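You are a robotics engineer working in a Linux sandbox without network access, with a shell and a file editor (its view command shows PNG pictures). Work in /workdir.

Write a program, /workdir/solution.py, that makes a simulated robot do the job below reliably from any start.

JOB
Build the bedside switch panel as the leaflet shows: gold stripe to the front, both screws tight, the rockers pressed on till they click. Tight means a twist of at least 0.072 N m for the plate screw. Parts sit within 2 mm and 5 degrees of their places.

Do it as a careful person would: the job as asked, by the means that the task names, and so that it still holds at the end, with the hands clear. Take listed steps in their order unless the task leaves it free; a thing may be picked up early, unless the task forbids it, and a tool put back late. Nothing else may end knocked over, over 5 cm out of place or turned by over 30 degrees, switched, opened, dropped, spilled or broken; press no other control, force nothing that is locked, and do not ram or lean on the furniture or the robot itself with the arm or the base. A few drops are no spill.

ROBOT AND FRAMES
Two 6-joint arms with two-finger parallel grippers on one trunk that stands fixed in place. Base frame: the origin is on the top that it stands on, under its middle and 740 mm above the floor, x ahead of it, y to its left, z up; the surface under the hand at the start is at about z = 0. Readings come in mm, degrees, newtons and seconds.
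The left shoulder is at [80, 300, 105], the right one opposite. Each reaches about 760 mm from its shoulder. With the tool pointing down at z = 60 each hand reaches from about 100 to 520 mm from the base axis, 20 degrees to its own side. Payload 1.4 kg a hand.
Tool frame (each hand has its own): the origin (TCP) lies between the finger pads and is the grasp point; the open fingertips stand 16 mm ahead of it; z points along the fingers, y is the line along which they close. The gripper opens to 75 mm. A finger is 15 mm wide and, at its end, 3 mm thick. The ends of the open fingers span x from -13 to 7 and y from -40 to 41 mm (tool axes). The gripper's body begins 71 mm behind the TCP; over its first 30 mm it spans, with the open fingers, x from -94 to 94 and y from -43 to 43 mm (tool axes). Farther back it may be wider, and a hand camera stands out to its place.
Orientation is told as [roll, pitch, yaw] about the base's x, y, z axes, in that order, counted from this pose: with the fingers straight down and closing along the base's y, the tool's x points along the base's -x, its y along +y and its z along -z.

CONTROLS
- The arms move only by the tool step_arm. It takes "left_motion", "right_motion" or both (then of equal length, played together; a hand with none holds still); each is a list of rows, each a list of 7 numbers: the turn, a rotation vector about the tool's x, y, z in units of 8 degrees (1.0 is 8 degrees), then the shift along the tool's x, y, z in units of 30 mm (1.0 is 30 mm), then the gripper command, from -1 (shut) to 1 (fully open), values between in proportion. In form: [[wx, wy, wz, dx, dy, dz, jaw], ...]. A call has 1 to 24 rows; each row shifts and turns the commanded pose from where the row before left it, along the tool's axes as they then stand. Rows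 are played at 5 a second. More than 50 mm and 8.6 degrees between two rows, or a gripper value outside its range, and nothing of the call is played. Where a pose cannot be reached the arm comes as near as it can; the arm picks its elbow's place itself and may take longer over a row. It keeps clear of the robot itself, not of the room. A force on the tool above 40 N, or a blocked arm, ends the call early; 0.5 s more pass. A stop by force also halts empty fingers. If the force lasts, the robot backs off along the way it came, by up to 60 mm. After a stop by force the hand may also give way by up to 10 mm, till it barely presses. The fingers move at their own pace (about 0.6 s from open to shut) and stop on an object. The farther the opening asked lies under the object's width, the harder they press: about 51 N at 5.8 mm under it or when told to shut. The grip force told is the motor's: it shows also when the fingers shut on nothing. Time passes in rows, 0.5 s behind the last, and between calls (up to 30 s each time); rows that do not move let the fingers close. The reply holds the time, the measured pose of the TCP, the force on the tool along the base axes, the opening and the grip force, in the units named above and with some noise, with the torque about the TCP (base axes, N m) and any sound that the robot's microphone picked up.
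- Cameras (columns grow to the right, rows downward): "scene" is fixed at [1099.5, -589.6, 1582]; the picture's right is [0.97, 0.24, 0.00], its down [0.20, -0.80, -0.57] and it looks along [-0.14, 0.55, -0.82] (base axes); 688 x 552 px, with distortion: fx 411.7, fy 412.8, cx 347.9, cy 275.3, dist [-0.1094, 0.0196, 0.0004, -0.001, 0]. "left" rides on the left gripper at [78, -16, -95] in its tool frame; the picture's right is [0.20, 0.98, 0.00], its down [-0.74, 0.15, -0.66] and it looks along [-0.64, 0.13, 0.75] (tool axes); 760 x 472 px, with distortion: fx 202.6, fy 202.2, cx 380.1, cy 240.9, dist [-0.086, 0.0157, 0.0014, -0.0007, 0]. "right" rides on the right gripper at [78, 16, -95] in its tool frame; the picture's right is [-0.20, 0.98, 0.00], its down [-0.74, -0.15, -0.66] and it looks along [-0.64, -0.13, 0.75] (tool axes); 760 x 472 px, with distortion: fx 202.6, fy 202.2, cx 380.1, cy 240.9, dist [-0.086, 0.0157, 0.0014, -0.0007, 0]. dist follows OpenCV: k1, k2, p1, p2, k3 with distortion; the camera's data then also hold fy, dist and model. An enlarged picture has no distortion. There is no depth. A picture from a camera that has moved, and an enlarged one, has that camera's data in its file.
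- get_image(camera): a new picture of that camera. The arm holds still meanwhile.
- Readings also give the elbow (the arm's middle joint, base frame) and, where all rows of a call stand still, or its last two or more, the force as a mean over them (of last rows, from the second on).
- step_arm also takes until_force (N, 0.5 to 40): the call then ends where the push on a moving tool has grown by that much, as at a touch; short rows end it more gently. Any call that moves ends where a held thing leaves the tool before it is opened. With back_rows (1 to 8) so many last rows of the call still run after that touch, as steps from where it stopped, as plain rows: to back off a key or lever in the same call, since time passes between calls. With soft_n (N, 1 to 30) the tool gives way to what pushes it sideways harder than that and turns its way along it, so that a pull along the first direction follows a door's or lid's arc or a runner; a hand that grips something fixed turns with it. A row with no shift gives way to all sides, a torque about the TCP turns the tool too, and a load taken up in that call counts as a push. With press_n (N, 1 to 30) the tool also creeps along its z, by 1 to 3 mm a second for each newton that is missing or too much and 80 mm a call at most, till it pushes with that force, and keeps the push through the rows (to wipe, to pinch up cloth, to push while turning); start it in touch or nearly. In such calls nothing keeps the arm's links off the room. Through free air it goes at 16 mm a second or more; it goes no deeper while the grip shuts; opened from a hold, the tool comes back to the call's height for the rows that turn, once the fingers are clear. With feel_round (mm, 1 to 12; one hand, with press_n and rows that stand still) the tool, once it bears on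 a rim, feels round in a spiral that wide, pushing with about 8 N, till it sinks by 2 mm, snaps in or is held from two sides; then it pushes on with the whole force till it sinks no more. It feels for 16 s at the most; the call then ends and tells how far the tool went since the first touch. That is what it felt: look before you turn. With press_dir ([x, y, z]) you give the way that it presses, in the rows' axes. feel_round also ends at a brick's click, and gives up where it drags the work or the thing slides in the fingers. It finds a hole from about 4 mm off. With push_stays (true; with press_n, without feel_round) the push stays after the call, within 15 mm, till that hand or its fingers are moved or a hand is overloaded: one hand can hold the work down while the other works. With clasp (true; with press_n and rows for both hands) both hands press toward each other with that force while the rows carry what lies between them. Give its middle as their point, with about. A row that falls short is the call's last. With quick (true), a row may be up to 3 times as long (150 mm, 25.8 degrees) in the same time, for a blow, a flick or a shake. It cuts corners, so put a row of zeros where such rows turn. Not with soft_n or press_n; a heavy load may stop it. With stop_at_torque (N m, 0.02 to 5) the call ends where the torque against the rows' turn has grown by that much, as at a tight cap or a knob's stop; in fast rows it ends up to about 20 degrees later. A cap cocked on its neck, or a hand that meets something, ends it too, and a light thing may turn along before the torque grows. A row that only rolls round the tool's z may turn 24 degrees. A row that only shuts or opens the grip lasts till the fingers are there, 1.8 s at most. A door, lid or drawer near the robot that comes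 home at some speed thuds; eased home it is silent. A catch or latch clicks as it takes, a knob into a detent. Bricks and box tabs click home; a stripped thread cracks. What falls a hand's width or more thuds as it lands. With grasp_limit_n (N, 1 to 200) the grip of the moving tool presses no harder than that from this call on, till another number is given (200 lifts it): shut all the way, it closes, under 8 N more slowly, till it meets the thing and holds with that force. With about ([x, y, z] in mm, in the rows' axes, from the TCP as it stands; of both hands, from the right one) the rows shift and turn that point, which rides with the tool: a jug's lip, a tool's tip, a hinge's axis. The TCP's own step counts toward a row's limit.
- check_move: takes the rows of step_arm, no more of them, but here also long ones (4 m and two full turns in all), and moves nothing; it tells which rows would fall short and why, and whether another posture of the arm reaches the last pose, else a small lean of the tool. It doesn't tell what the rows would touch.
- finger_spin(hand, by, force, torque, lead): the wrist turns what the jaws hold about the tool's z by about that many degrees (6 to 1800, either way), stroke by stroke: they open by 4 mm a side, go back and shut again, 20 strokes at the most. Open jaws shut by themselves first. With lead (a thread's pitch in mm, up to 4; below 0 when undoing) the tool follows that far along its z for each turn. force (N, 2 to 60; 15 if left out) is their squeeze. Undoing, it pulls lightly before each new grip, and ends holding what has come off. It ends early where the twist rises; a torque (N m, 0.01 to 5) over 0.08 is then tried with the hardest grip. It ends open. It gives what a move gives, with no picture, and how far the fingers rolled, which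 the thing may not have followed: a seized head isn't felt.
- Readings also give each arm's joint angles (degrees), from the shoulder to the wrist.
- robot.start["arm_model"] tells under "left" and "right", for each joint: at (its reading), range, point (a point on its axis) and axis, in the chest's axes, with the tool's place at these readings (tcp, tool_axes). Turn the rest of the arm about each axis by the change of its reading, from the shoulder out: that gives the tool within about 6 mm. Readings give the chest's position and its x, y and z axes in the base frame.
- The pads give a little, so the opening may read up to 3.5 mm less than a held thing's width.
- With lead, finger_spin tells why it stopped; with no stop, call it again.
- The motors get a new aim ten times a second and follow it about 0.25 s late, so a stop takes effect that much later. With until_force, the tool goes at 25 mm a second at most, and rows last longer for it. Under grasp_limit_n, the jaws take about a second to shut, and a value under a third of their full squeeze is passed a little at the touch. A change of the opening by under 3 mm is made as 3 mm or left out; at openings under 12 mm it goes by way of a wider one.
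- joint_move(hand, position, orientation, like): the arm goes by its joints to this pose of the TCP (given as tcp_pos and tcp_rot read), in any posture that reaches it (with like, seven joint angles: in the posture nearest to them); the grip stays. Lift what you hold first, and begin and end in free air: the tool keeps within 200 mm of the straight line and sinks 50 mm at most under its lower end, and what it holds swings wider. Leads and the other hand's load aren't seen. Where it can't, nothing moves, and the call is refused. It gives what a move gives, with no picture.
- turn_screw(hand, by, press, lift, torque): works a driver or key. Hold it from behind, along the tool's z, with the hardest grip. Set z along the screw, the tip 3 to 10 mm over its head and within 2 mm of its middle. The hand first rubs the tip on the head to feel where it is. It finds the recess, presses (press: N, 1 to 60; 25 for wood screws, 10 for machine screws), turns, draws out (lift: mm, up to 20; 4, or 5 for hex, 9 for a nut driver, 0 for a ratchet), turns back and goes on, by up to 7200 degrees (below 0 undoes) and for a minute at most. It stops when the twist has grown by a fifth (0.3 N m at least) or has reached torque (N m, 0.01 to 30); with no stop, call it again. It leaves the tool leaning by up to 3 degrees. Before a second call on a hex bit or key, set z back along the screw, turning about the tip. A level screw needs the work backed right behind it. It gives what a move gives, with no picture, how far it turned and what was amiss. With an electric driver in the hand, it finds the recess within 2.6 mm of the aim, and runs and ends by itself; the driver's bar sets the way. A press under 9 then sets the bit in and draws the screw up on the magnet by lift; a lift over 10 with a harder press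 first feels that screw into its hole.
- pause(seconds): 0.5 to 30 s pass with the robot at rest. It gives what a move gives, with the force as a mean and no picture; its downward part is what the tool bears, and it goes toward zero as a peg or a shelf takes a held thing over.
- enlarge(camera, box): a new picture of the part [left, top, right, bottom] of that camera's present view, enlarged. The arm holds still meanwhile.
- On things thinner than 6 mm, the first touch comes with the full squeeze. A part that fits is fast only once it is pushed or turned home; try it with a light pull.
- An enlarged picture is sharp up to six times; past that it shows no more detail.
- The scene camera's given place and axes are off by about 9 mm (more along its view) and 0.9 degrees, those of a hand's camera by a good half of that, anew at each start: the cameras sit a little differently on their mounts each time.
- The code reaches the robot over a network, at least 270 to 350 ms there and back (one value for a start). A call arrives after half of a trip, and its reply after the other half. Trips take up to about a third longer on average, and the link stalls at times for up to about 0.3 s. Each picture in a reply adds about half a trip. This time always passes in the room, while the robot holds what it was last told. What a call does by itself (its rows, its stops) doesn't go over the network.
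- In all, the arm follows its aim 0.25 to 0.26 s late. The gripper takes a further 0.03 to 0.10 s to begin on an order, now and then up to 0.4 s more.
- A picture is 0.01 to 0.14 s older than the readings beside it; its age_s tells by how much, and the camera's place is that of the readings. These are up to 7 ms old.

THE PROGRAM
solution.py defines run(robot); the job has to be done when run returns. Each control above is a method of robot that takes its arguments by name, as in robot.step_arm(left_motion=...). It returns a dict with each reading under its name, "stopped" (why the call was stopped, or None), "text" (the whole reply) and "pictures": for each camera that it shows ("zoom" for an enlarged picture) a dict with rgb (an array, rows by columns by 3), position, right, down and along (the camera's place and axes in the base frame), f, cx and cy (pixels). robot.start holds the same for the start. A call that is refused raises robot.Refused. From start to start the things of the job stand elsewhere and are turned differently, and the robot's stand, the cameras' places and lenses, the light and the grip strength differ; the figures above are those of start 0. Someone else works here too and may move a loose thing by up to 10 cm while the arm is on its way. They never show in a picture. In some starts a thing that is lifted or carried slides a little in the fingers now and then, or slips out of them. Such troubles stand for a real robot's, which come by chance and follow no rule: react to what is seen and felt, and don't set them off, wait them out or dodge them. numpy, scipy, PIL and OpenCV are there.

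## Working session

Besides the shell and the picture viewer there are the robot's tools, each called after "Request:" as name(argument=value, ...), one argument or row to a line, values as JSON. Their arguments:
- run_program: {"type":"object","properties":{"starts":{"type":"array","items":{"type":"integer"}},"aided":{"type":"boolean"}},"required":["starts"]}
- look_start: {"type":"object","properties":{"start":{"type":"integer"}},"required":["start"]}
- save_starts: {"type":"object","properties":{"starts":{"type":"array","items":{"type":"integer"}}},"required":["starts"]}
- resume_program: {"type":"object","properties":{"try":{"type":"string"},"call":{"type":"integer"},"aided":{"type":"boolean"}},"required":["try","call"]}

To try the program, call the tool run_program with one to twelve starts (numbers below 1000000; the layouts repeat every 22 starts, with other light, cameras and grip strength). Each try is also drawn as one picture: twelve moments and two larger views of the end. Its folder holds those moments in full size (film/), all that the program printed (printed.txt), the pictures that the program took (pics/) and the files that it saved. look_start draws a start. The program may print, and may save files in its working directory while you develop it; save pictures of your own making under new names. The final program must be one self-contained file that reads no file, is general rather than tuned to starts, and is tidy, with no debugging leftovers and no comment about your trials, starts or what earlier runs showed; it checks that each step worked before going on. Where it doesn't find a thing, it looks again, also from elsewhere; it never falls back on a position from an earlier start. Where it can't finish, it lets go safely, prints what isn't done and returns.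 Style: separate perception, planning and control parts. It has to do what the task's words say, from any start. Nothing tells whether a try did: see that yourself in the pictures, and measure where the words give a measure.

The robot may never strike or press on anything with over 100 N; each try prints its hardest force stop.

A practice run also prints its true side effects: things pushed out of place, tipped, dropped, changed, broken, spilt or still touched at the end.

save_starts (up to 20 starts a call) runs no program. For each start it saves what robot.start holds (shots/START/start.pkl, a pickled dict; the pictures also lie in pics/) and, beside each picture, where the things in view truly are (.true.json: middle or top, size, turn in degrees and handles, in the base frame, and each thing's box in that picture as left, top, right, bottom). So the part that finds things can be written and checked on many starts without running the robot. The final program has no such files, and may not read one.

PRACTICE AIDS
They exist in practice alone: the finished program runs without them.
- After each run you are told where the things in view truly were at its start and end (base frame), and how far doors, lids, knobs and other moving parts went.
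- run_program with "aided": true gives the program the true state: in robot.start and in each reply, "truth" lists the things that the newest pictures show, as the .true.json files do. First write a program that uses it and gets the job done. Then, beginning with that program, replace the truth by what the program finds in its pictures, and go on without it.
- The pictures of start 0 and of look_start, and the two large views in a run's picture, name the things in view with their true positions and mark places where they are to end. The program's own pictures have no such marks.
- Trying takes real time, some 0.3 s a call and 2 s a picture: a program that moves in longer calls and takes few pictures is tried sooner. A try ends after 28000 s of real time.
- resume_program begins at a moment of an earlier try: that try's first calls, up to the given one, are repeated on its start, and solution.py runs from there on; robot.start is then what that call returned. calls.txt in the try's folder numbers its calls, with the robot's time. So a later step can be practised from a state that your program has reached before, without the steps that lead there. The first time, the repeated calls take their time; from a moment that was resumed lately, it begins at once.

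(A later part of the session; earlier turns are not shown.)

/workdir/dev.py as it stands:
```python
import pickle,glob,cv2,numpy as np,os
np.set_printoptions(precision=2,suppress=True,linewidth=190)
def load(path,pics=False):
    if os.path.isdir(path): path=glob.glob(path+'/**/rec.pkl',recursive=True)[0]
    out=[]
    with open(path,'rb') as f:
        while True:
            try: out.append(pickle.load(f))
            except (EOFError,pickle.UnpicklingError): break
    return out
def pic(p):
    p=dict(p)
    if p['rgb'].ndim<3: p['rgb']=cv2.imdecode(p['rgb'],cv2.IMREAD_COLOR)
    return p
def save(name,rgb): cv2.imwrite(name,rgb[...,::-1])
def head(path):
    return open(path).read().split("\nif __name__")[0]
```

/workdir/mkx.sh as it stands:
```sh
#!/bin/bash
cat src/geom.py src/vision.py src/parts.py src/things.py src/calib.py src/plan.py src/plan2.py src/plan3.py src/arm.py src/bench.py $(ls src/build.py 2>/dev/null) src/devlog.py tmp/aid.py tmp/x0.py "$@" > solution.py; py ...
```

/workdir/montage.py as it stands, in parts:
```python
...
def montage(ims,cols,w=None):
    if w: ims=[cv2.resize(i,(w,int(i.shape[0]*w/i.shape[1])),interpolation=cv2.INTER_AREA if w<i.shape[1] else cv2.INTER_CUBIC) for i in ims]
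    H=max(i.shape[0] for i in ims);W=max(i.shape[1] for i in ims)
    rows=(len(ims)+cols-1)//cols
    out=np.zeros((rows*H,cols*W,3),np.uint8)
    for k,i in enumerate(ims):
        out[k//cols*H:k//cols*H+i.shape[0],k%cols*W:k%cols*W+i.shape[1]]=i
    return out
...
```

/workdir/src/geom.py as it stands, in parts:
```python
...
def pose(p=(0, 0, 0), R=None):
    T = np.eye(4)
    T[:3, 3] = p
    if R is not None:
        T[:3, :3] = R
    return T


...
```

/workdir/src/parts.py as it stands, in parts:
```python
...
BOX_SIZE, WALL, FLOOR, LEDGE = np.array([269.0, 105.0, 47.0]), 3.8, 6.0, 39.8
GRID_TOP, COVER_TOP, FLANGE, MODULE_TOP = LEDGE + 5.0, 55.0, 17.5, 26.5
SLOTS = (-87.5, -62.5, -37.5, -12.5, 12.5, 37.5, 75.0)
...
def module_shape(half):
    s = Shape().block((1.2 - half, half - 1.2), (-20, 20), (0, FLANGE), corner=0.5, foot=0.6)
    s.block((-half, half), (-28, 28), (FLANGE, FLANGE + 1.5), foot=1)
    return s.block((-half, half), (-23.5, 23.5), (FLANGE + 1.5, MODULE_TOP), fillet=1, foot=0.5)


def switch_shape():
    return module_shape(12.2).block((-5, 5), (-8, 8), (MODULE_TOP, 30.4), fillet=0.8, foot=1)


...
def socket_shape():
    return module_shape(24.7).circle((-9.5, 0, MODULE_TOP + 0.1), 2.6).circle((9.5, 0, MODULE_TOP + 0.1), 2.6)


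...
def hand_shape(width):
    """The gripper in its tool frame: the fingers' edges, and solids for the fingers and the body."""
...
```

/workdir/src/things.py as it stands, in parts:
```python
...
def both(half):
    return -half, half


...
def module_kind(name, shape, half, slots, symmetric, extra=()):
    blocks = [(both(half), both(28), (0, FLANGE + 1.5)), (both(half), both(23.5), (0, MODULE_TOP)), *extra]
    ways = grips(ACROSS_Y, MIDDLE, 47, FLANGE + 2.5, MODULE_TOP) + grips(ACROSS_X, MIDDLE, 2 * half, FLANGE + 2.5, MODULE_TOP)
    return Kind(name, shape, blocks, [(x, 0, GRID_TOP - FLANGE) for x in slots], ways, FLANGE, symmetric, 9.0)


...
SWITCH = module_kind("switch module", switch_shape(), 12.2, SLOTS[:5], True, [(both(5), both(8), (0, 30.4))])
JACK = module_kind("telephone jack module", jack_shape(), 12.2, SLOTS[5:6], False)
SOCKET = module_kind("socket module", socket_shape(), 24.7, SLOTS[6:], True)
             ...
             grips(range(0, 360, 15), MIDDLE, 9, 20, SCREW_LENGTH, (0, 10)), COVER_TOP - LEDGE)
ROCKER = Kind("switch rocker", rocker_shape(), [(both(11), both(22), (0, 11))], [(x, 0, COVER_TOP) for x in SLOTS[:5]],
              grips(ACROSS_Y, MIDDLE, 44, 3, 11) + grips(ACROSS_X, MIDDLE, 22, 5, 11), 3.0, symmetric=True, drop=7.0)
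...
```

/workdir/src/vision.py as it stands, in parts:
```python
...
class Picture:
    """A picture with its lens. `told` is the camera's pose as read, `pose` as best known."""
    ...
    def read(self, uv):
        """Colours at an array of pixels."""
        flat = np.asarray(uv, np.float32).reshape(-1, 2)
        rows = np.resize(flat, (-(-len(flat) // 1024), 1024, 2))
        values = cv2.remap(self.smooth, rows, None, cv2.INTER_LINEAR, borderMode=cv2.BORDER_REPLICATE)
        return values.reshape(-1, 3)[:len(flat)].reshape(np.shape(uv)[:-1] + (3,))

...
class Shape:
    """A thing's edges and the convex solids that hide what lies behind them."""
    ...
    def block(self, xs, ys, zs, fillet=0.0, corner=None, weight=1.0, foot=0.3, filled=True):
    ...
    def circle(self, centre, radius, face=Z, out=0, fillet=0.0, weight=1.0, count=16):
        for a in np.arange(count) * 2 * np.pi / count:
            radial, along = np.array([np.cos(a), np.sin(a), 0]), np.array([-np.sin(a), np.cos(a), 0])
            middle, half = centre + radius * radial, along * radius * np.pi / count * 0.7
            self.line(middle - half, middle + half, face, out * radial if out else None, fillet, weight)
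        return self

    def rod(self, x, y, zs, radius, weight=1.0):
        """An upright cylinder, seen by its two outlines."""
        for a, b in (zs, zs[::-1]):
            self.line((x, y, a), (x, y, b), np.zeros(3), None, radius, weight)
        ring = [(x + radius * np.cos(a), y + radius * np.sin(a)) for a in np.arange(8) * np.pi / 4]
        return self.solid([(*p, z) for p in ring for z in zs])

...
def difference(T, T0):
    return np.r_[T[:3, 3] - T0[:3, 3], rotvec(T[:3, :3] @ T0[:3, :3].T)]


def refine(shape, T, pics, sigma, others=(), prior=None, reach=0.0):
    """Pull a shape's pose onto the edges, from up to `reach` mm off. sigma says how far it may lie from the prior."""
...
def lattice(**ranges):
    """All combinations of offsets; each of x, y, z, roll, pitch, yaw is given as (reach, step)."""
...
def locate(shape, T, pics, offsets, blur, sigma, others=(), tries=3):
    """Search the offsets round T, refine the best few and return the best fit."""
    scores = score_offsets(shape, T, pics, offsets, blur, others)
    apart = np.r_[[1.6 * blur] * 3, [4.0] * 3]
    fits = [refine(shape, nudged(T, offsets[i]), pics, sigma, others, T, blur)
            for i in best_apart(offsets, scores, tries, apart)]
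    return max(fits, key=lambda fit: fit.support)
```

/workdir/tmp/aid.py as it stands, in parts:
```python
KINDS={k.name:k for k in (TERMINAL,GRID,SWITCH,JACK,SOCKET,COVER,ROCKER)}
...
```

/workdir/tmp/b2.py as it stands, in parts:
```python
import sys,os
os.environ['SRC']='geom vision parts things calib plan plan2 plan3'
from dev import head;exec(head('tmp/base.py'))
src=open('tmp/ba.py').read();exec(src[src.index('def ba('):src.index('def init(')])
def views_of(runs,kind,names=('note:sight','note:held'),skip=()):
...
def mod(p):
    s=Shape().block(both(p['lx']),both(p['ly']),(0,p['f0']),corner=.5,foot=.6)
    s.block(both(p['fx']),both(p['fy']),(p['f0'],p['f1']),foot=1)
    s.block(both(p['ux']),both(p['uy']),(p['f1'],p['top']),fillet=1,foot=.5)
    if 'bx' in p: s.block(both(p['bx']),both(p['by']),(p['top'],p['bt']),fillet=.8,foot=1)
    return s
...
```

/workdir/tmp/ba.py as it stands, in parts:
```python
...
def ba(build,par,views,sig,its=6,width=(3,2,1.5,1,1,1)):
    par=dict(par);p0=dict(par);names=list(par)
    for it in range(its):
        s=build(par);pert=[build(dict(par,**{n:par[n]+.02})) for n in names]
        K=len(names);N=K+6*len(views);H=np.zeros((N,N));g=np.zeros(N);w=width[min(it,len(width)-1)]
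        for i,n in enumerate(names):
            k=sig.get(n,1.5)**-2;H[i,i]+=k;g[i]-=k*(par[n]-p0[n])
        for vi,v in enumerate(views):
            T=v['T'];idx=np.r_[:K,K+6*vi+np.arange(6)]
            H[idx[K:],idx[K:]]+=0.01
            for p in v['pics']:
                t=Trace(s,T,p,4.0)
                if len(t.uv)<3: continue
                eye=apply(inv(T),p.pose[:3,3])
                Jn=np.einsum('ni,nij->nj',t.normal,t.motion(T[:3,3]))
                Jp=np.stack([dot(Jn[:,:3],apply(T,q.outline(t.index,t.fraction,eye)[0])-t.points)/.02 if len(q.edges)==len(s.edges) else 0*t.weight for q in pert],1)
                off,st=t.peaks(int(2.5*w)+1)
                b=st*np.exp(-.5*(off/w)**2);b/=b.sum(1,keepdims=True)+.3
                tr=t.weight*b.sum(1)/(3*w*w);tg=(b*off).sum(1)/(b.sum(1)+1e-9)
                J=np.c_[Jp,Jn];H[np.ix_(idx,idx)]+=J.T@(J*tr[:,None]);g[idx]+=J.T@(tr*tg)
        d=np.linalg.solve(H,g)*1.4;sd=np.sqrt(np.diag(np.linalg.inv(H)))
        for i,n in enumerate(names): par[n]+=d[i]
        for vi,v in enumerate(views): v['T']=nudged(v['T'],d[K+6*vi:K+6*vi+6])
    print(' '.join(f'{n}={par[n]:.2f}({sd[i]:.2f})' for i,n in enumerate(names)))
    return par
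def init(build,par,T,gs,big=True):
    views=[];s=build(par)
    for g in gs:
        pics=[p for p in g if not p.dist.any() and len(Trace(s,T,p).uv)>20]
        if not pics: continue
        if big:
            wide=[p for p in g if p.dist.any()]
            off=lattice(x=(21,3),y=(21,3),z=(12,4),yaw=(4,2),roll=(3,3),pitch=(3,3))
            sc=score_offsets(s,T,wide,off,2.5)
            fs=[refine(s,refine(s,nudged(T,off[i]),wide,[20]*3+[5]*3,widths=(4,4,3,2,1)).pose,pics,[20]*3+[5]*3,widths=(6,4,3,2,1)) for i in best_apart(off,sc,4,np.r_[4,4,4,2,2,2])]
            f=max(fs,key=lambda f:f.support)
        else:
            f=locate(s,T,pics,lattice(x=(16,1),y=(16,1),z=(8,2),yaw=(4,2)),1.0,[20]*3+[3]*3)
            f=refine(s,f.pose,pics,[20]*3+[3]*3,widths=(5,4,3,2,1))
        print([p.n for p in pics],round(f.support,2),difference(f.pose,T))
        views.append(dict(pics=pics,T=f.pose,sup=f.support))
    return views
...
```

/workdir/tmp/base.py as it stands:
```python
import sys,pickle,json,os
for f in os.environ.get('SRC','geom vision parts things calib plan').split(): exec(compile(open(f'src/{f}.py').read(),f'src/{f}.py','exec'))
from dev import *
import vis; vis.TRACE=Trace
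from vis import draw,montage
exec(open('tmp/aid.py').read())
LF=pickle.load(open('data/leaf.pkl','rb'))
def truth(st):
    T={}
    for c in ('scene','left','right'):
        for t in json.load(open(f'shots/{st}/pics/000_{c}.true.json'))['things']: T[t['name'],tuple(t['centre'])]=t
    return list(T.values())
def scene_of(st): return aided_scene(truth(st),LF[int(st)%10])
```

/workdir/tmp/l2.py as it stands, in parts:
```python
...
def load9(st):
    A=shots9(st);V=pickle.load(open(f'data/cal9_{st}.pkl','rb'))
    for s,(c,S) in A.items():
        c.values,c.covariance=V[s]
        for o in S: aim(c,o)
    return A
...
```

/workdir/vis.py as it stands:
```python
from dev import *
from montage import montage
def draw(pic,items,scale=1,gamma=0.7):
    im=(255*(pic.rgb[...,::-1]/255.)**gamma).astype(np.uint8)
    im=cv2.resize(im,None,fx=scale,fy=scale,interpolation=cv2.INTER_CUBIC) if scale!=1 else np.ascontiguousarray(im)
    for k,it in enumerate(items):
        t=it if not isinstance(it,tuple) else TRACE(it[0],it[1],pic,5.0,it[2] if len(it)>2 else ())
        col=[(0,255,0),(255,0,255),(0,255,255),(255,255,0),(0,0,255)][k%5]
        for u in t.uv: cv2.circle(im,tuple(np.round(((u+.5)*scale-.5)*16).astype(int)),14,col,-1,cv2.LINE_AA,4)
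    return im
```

View /workdir/tmp/m1.png

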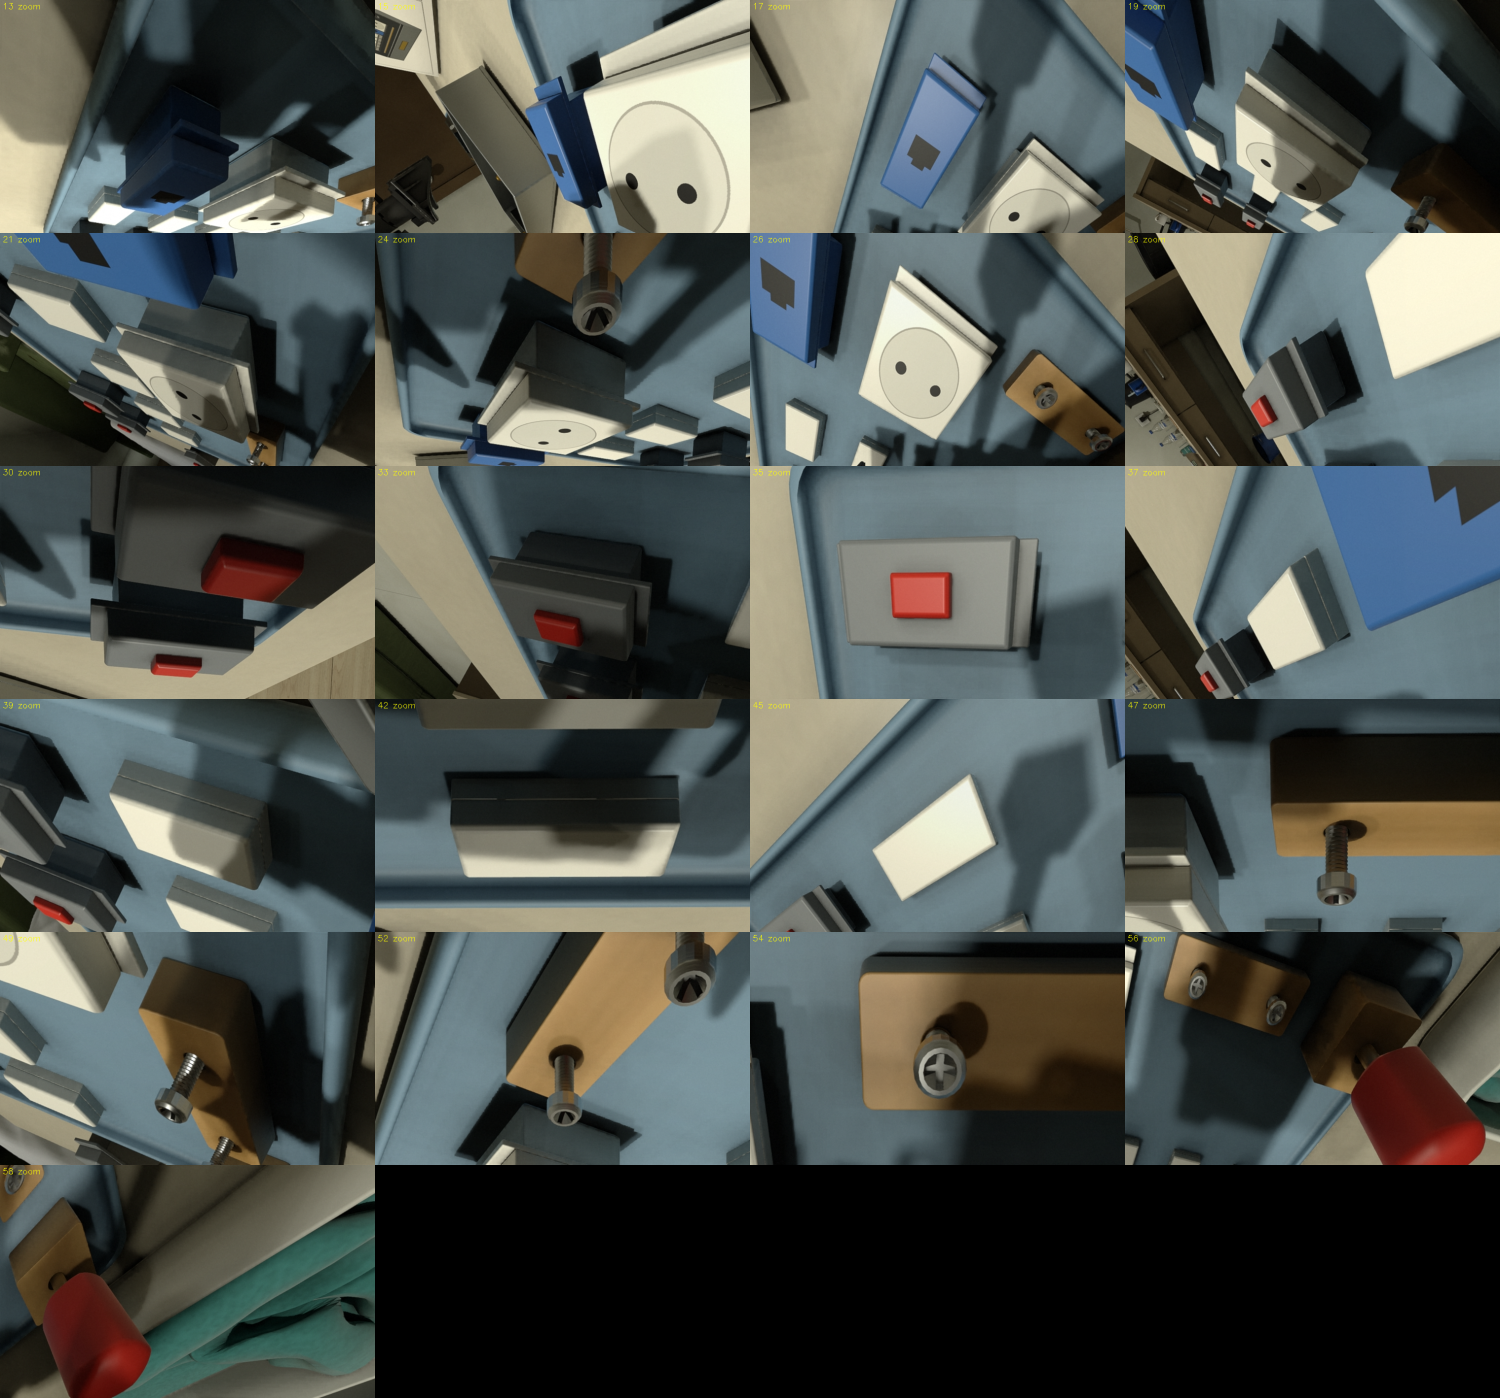

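```bash
cd /workdir; cat > tmp/b3.py <<'EOF'
from dev import head;exec(head('tmp/b2.py'))
L=load('runs/016_start0')
print([(m,kw['kind'][:6],round(kw['support'],2),difference(kw['fit'],kw['guess'])[:3].round(1).tolist()) for m,name,kw,r,_ in L if name=='note:sight'])
W=(8,6,5,4,3,2,1.5,1,1,1)
def vs(kind,skip=()):
    P={x[0]:x for x in L if x[3].get('pictures')};V=[]
    for m,name,kw,r,_ in L:
        if name=='note:sight' and kw['kind']==kind and m not in skip:
            p=Picture(pic(list(P[m][3]['pictures'].values())[0]));p.pose=kw['camera'];p.hidden_by=[(hand_shape(75),kw['tool'])];p.n=m
            V.append(dict(pics=[p],T=kw['fit']))
    return V
if __name__=='__main__':
    V=vs('switch module')+views_of(['runs/015_start0'],'switch module',skip=(108,126,119,121,102))
    par=dict(lx=11,ly=20,f0=15.5,f1=17.5,fx=12.2,fy=28,ux=12.2,uy=23.5,top=26.5,bx=5,by=7.3,bt=30.5)
    par=ba(mod,par,V,dict(fy=.1,top=.3,bt=.2),10,W)
    S=vs('socket module',(21,24))
    ps=dict(lx=23.5,ly=20,f0=15.5,f1=17.5,fx=24.5,fy=28,ux=24.5,uy=23.5,top=26.5)
    ps=ba(mod,ps,S,dict(fy=.1,top=.3),10,W)
    ims=[draw(p,[(mod(par),v['T'])],gamma=.5) for v in V[:4] for p in v['pics']]+[draw(p,[(mod(ps),v['T'])],gamma=.5) for v in S for p in v['pics']]
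    cv2.imwrite('tmp/m1.png',montage(ims,2,750))
EOF
./py tmp/b3.py
```

```text
[(13, 'teleph', np.float64(0.42), [-3.2, -2.6, -0.3]), (15, 'teleph', np.float64(0.35), [9.9, -15.1, -1.6]), (17, 'teleph', np.float64(0.67), [3.6, 3.1, -0.8]), (19, 'socket', np.float64(0.5), [2.7, 0.6, -3.4]), (21, 'socket', np.float64(0.55), [-1.5, -1.0, -0.4]), (24, 'socket', np.float64(0.51), [-0.6, 2.4, 1.4]), (26, 'socket', np.float64(0.69), [0.6, -1.2, -0.0]), (28, 'switch', np.float64(0.61), [3.7, -0.5, -0.1]), (30, 'switch', np.float64(0.38), [-1.6, 0.4, 1.5]), (33, 'switch', np.float64(0.57), [-3.5, -0.4, 1.3]), (35, 'switch', np.float64(0.6), [1.2, -0.8, -0.1]), (37, 'switch', np.float64(0.75), [-0.1, -0.7, 0.7]), (39, 'switch', np.float64(0.59), [0.7, 0.7, -0.4]), (42, 'switch', np.float64(0.64), [0.2, -2.0, 0.1]), (45, 'switch', np.float64(0.77), [0.3, 0.7, 1.0]), (47, 'screw', np.float64(0.53), [1.3, 4.9, -0.5]), (49, 'screw', np.float64(0.49), [-0.1, 0.5, -0.2]), (52, 'screw', np.float64(0.5), [-0.1, 0.9, 0.3]), (54, 'screw', np.float64(0.6), [0.2, 0.1, -0.2])]
lx=10.97(0.05) ly=19.94(0.08) f0=15.20(0.07) f1=17.13(0.08) fx=12.31(0.05) fy=28.26(0.09) ux=12.34(0.04) uy=23.72(0.08) top=25.63(0.09) bx=5.02(0.03) by=7.52(0.05) bt=29.88(0.11)
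lx=23.54(0.15) ly=18.87(0.47) f0=15.67(0.31) f1=17.43(0.30) fx=24.67(0.17) fy=28.01(0.10) ux=24.55(0.12) uy=23.85(0.11) top=26.41(0.28)
```

View /workdir/tmp/m1.png

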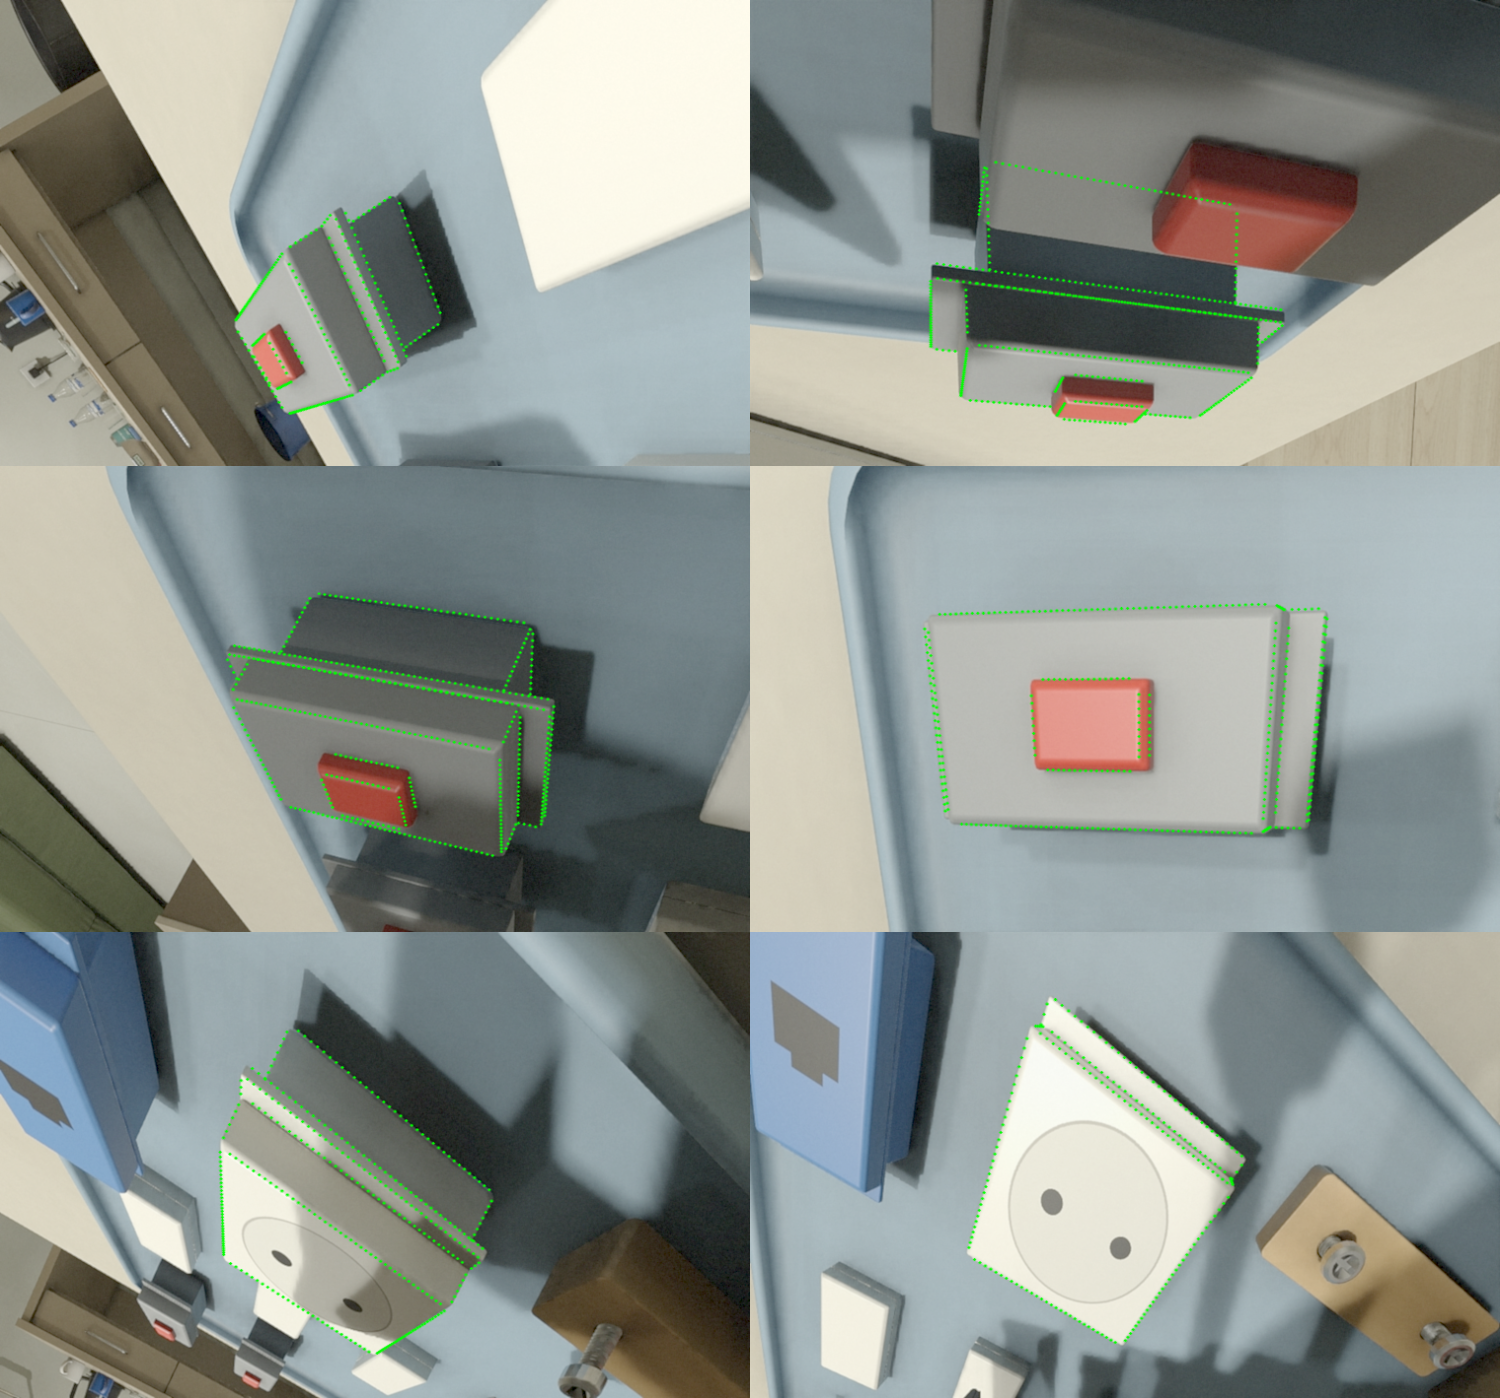

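```bash
cd /workdir; python3 - <<'EOF'
import re
s=open('src/parts.py').read()
s=s.replace("LEDGE + 5.0, 55.0, 17.5, 26.5","LEDGE + 5.0, 55.0, 15.6, 26.3")
s=s.replace("""    s = Shape().block((1.2 - half, half - 1.2), (-20, 20), (0, FLANGE), corner=0.5, foot=0.6)
    s.block((-half, half), (-28, 28), (FLANGE, FLANGE + 1.5), foot=1)
    return s.block((-half, half), (-23.5, 23.5), (FLANGE + 1.5, MODULE_TOP), fillet=1, foot=0.5)""",
"""    s = Shape().block((1.3 - half, half - 1.3), (-19.8, 19.8), (0.5, FLANGE), corner=0.5, foot=0.6)
    s.block((-half, half), (-28, 28), (FLANGE, FLANGE + 2), foot=1)
    return s.block((-half, half), (-23.6, 23.6), (FLANGE + 2, MODULE_TOP), fillet=1, foot=0.5)""")
s=s.replace("block((-5, 5), (-8, 8), (MODULE_TOP, 30.4)","block((-5, 5), (-7.5, 7.5), (MODULE_TOP, 30.5)")
s=s.replace("""    return module_shape(24.7).circle((-9.5, 0, MODULE_TOP + 0.1), 2.6).circle((9.5, 0, MODULE_TOP + 0.1), 2.6)""",
"""    s = module_shape(24.7).circle((0, 0, MODULE_TOP + 0.1), 19.5, weight=0.5, count=32)
    return s.circle((-9.5, 0, MODULE_TOP + 0.1), 2.6).circle((9.5, 0, MODULE_TOP + 0.1), 2.6)""")
open('src/parts.py','w').write(s)
s=open('src/things.py').read()
s=s.replace("(0, FLANGE + 1.5)","(0, FLANGE + 2)").replace("FLANGE + 2.5","FLANGE + 4")
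open('src/things.py','w').write(s)
EOF
cat > tmp/b4.py <<'EOF'
from dev import head;exec(head('tmp/b3.py').replace("print([(m","([(m"))
def scr(p):
    s=Shape().rod(0,0,(13,p['h0']-1),p['r']).rod(0,0,(p['h0']+.3,25),p['R'],weight=2)
    s.circle((0,0,p['h0']),p['R'],-Z,1).circle((0,0,26),p['R'],Z,1,fillet=1)
    s.block((p['x0'],p['x1']),(p['y0'],p['y1']),(p['z0'],p['z1']),fillet=.7,corner=2,foot=.5)
    return s.circle((0,0,p['z1']+.05),p['rh'])
V=vs('screw')
for v in V: v['T']=pose(v['T'][:3,3])
ps=dict(r=2.4,R=4.5,h0=22,x0=-13,x1=13,y0=-14,y1=59,z0=0,z1=12,rh=3.5)
ps=ba(scr,ps,V,dict(R=.03,x0=3,x1=3,y0=3,y1=3,z0=3,z1=3),14,(16,14,12,10)+W)
ims=[draw(p,[(scr(ps),v['T'])],gamma=.5) for v in V for p in v['pics']]
print([ (v['T'][:3,3].round(1)) for v in V])
for k,ns in(('telephone jack module',17),('socket module',26),('switch rocker',39),('switch rocker',42)):
    v=[v for v in vs(k) if v['pics'][0].n==ns][0];f=refine(KINDS[k].shape,v['T'],v['pics'],[3]*6,reach=2);print(k,f.support);ims.append(draw(v['pics'][0],[(KINDS[k].shape,f.pose)],gamma=.5))
cv2.imwrite('tmp/m1.png',montage(ims,3,500))
EOF
./py tmp/b4.py
```

```text
r=2.75(0.04) R=4.49(0.03) h0=20.91(0.09) x0=-12.62(0.11) x1=12.25(0.11) y0=-15.70(0.14) y1=65.76(0.97) z0=-3.64(0.27) z1=10.13(0.15) rh=2.44(0.06)
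[array([390.4, 327.6,  -1.4]), array([384.4, 341.4,  -1.1]), array([385.5, 313. ,  -6.3]), array([378.1, 330.7,  -2.5])]
telephone jack module 0.7002416778936602
socket module 0.733173952327194
switch rocker 0.5794149635908615
switch rocker 0.639562477329432
```

View /workdir/tmp/m1.png

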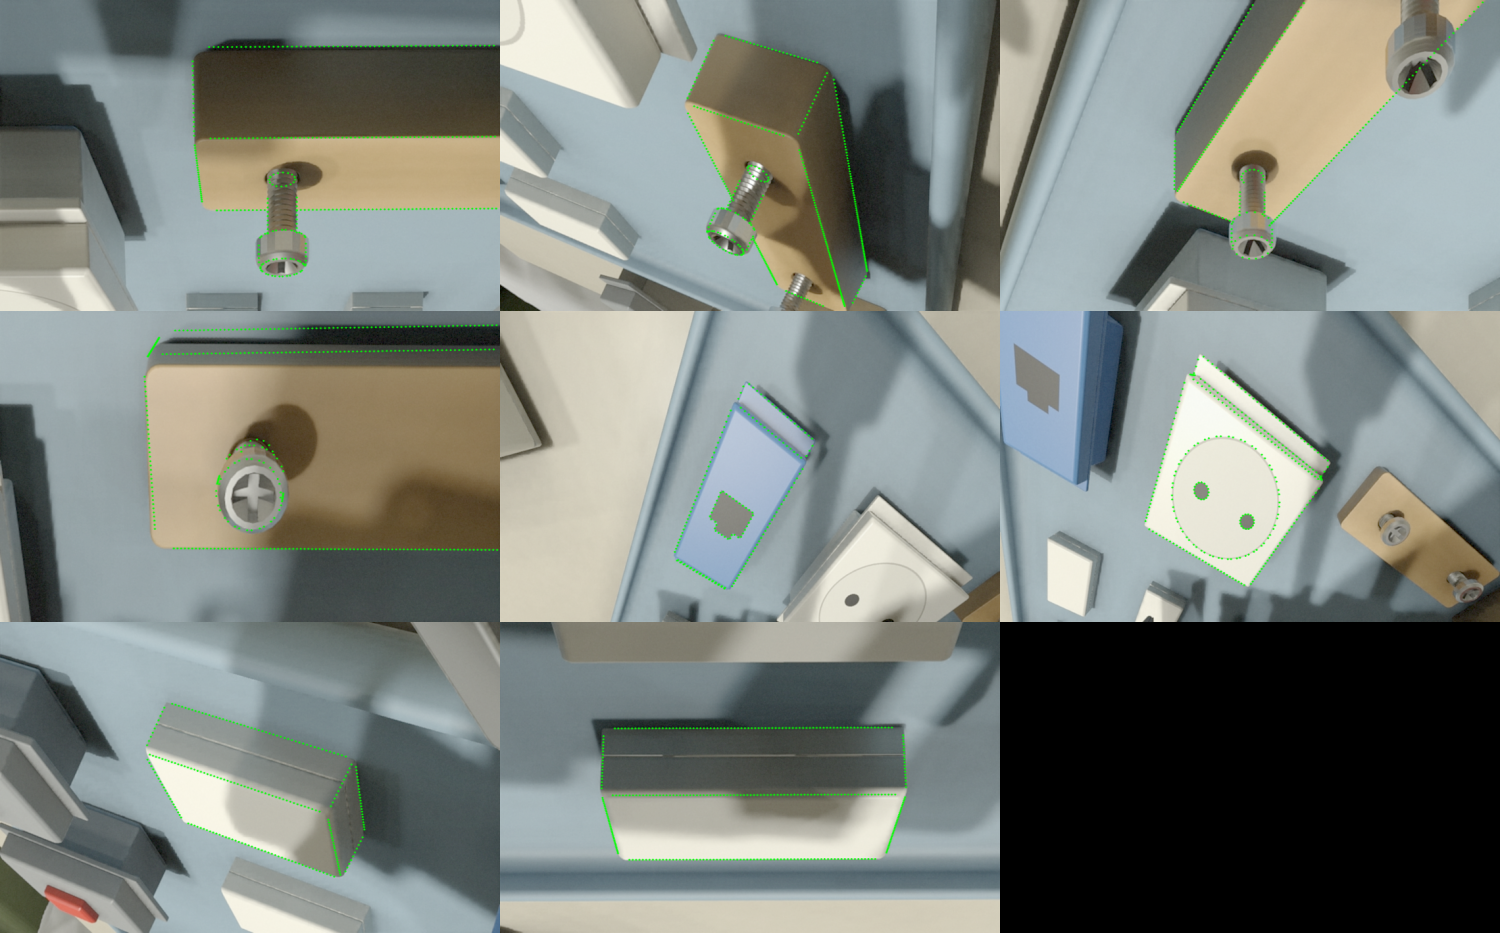

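```bash
cd /workdir; python3 - <<'EOF'
s=open('tmp/ba.py').read()
s=s.replace("            H[idx[K:],idx[K:]]+=0.01\n","            H[idx[K:],idx[K:]]+=0.01\n            if 'T0' in v: k=np.array(v['sd'])**-2.;H[idx[K:],idx[K:]]+=k;g[idx[K:]]-=k*difference(T,v['T0'])\n")
open('tmp/ba.py','w').write(s)
s=open('tmp/b4.py').read()
s=s.replace("for v in V: v['T']=pose(v['T'][:3,3])","for v in V: v['T']=pose(v['T'][:3,3]);v['T0']=pose((375,322,4));v['sd']=[.7,.7,.7,.2,.2,.3]\nprint([v['T'][:3,3].round(1) for v in V])")
s=s.replace("(p['h0']+.3,25)","(p['h0']+.3,p['t']-1)").replace("(0,0,26)","(0,0,p['t'])").replace("ps=dict(r=2.4,R=4.5,h0=22,x0=-13,x1=13,y0=-14,y1=59,z0=0,z1=12,rh=3.5)","ps=dict(r=2.3,R=4.1,h0=22,t=26,x0=-11,x1=11,y0=-14,y1=59,z0=0,z1=12,rh=2.8)").replace("R=.03,","z0=.1,").replace(",z0=3","")
s=s[:s.index("for k,ns in")]+"cv2.imwrite('tmp/m1.png',montage(ims,2,700))\n"
open('tmp/b4.py','w').write(s)
EOF
./py tmp/b4.py
```

```text
[array([376.3, 326.9,   3.5]), array([376.3, 327.3,   3.8]), array([376.2, 328.3,   4.3]), array([376.4, 328.3,   3.8])]
r=0.00(0.03) R=1.96(0.03) h0=21.62(0.14) t=25.18(0.14) x0=-10.16(0.06) x1=11.96(0.07) y0=-11.30(0.04) y1=58.66(0.54) z0=0.03(0.10) z1=11.70(0.10) rh=0.07(0.19)
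[array([375. , 324.2,   4.2]), array([375.3, 324.4,   4.4]), array([376. , 324.2,   4. ]), array([375.4, 325.7,   4.4])]
```

View /workdir/tmp/m1.png

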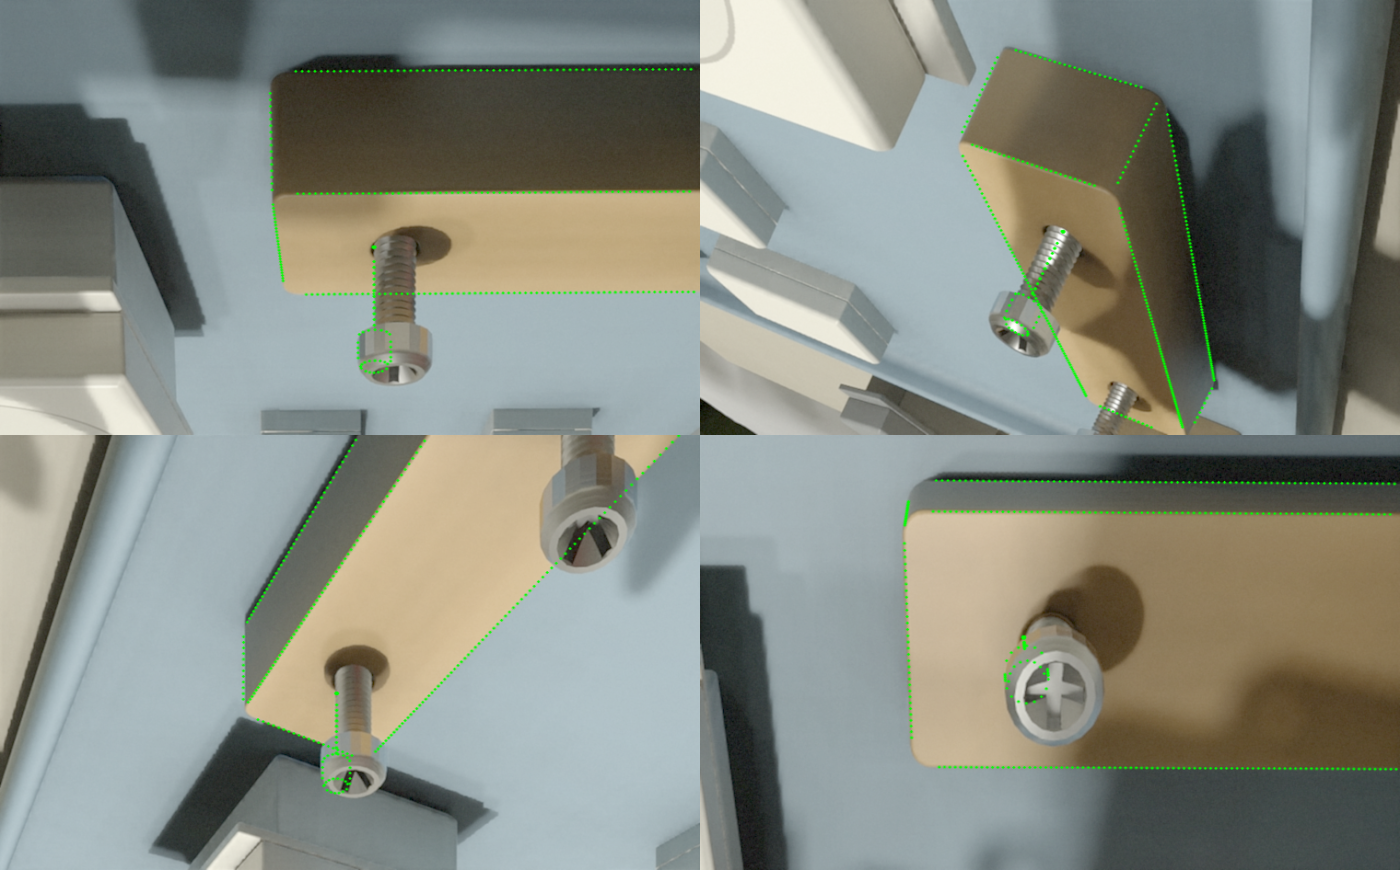

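```bash
cd /workdir; sed -i 's/pose((375,322,4))/pose((376.3,327.6,4))/; s/14,(16,14,12,10)+W/12,(10,10)+W/; s/y1=59/y1=55/' tmp/b4.py; ./py tmp/b4.py
```

```text
[array([376.3, 326.9,   3.5]), array([376.3, 327.3,   3.8]), array([376.2, 328.3,   4.3]), array([376.4, 328.3,   3.8])]
r=2.46(0.03) R=4.12(0.02) h0=21.54(0.12) t=25.92(0.12) x0=-10.96(0.05) x1=11.13(0.05) y0=-14.04(0.05) y1=56.12(0.52) z0=0.01(0.10) z1=11.83(0.10) rh=2.67(0.04)
[array([376.8, 326.9,   3.6]), array([376.4, 327.7,   4. ]), array([376.5, 327.8,   4.2]), array([376.2, 328.5,   4.5])]
```

View /workdir/tmp/m1.png

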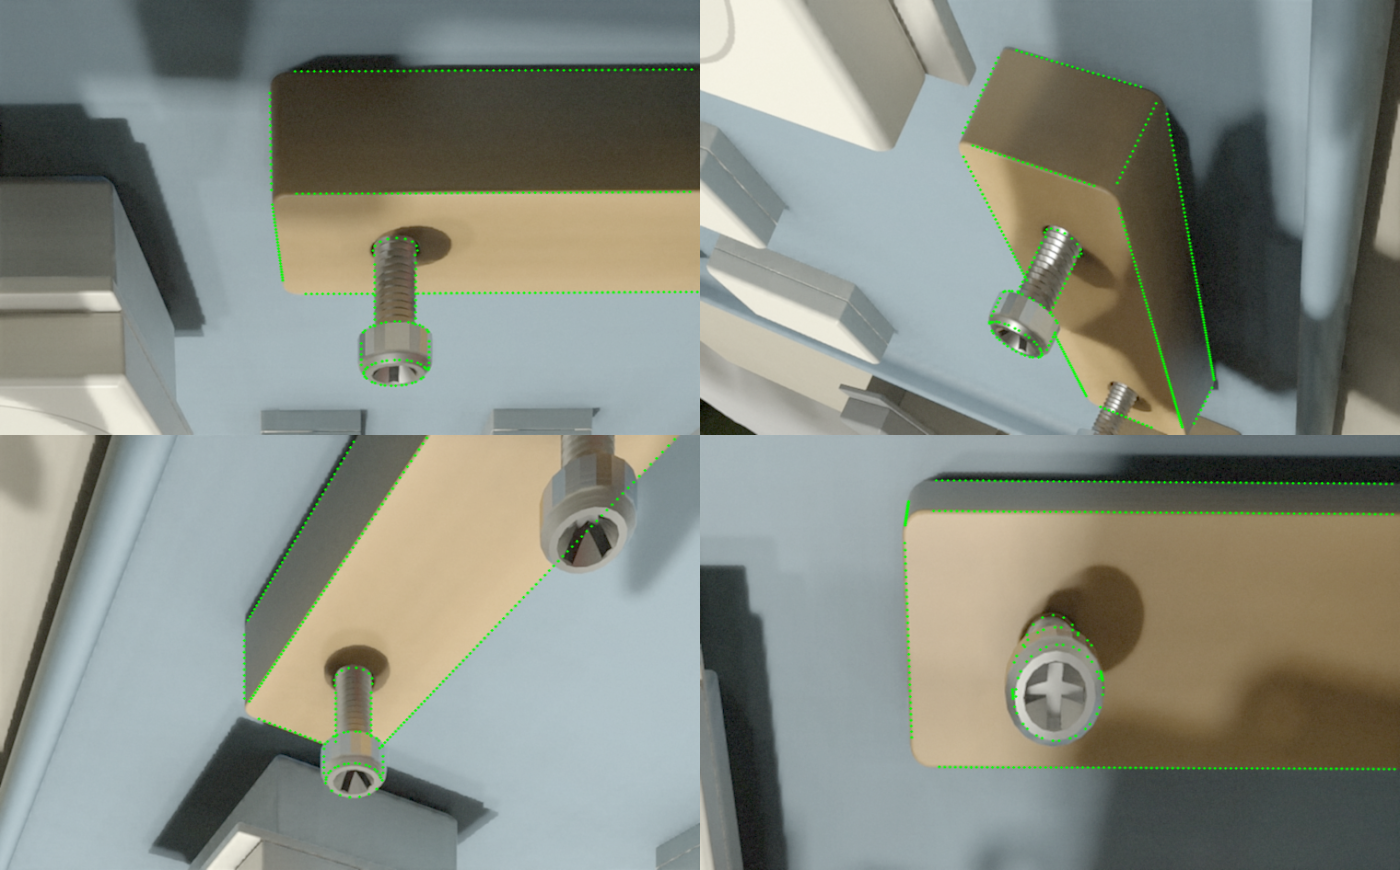

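```bash
cd /workdir; cat tmp/l2.py | head -30; cat tmp/o1.py
```

```text
from dev import head;exec(head('tmp/s9.py'))
def load9(st):
    A=shots9(st);V=pickle.load(open(f'data/cal9_{st}.pkl','rb'))
    for s,(c,S) in A.items():
        c.values,c.covariance=V[s]
        for o in S: aim(c,o)
    return A
def leaf(W,H,lean,part):
    u=np.array([0,np.cos(np.radians(lean)),np.sin(np.radians(lean))]);n=np.cross(X,u)
    s=Shape();P=lambda a,b:a*X+b*u
    if part==0: s.line(P(-W/2,0),P(W/2,0),n)
    for k in (-1,1):
        if part in(0,k): s.line(P(k*W/2,0),P(k*W/2,H),n)
    if part==0: s.line(P(-W/2,H),P(W/2,H),n)
    return s
if __name__=='__main__':
  ims=[]
  for st in range(10):
    A=load9(st);P=[o.pic for s in A for o in A[s][1][1:]]
    best=None
    for W in (420,426,432,438):
        s=leaf(W,306,60,0)
        f=locate(s,flat_pose(295,0,3,90),P,lattice(x=(40,4),y=(60,4),yaw=(6,1.5)),3,[50,50,3,3,3,5])
        if best is None or f.support>best[0].support: best=f,W,s
    f,W,s=best
    print(st,W,round(f.support,2),difference(f.pose,flat_pose(0,0,0,90)))
    if st in(0,7): ims+=[draw(p,[(s,f.pose)],gamma=1) for p in (P[0],P[2],P[5],P[7])]
  cv2.imwrite('tmp/m1.png',montage(ims,4,450))
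from dev import head;exec(head('tmp/l2.py'))
def ortho(p,z,xs,ys):
    a,b=np.meshgrid(ys,xs);P=np.stack([b,a,np.full(a.shape,z)],-1)
    im=p.read(p.project(P));ok=p.clear(P.reshape(-1,3)).reshape(a.shape)
    d=np.linalg.norm(P-p.pose[:3,3],axis=-1)
    return im,ok*((p.pose[2,3]-z)/d)**12
ims=[]
xs=np.arange(680,180,-1.);ys=np.arange(620,-540,-1.)
for st in (1,7):
    A=load9(st);S=0;W=1e-12
    for s in A:
        for o in A[s][1][:3]:
            im,w=ortho(o.pic,8,xs,ys);S=S+im*w[...,None]**2;W=W+w[...,None]**2
    im=(S/W).astype(np.uint8)[...,::-1].copy()
    for v in range(200,680,50): cv2.putText(im,str(v),(0,680-v+4),0,.35,(0,0,255),1);im[680-v,25::6]=(0,0,255)
    for v in range(-500,620,50): cv2.putText(im,str(v),(620-v-12,10),0,.35,(0,0,255),1);im[12::6,620-v]=(0,0,255)
    ims.append(im)
cv2.imwrite('tmp/m1.png',np.vstack(ims))
```

```bash
cd /workdir; cat tmp/s9.py | head -24; cat > tmp/b5.py <<'EOF'
import os;os.environ['SRC']='geom vision parts things calib plan'
from dev import head;exec(head('tmp/l2.py'))
src=open('tmp/ba.py').read();exec(src[src.index('def ba('):src.index('def init(')])
def drv(p):
    s=Shape().block(both(p['h']),both(p['h']),(0,p['hz']),fillet=.7,corner=2,foot=.6)
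    s.rod(0,0,(p['hz']+1,p['z0']-1),p['r']).rod(0,0,(p['z0']+8,p['z1']-6),p['R'],weight=2)
    return s.circle((0,0,p['z1']),p['R'],Z,1,fillet=4)
ims=[]
for st in (0,1,7):
    A=load9(st);P=[o.pic for o in A['left'][1]];dy=-50*(st==7)
    par=dict(h=17,hz=43,z0=57,z1=131,r=2.5,R=13)
    f=locate(drv(par),pose((374,420+dy,4)),P,lattice(x=(12,2),y=(12,2)),2,[10,10,.3,.1,.1,1])
    V=[dict(pics=P,T=f.pose,T0=f.pose,sd=[5,5,.3,.1,.1,1])]
    par=ba(drv,par,V,dict(hz=5,z1=6,h=3,R=2),8,(5,4,3,2,1.5,1));print(st,V[0]['T'][:3,3].round(1),round(f.support,2))
    if st!=1: ims+=[draw(p,[(drv(par),V[0]['T'])],gamma=.8) for p in P[:3]]
cv2.imwrite('tmp/m1.png',montage(ims,3,500))
EOF
./py tmp/b5.py
```

```text
import sys,pickle
for f in ('geom','vision','parts','calib'): exec(open(f'src/{f}.py').read())
from dev import *
import vis; vis.TRACE=Trace
from vis import draw,montage
def cmds(L):
    cmd={};out={}
    for n,name,kw,r,_ in L:
        if name=='joint_move': cmd[kw['hand']]=reading_pose(kw['position'],kw['orientation'])
        if name=='step_arm':
            for s in ('left','right'):
                for row in kw.get(s+'_motion',[]): cmd[s]=cmd[s]@pose(np.array(row[3:6])*30,from_rotvec(np.array(row[:3])*8))
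        out[n]=dict(cmd)
    return out
class O: pass
def truth(st):
    import json
    T={}
    for c in ('scene','left','right'):
        for t in json.load(open(f'shots/{st}/pics/000_{c}.true.json'))['things']: T[t['name'],tuple(t['centre'])]=t
    return list(T.values())
def tpose(t): return flat_pose(t['centre'][0],t['centre'][1],t['foot_top_z'][0],t['yaw'])
def shots9(st):
    L=load(f'runs/009_start{st}');C=cmds(L);out={}Traceback (most recent call last):
  File "/workdir/tmp/b5.py", line 12, in <module>
    f=locate(drv(par),pose((374,420+dy,4)),P,lattice(x=(12,2),y=(12,2)),2,[10,10,.3,.1,.1,1])
             ~~~^^^^^
  File "/workdir/tmp/b5.py", line 5, in drv
    s=Shape().block(both(p['h']),both(p['h']),(0,p['hz']),fillet=.7,corner=2,foot=.6)
                    ^^^^
NameError: name 'both' is not defined
```

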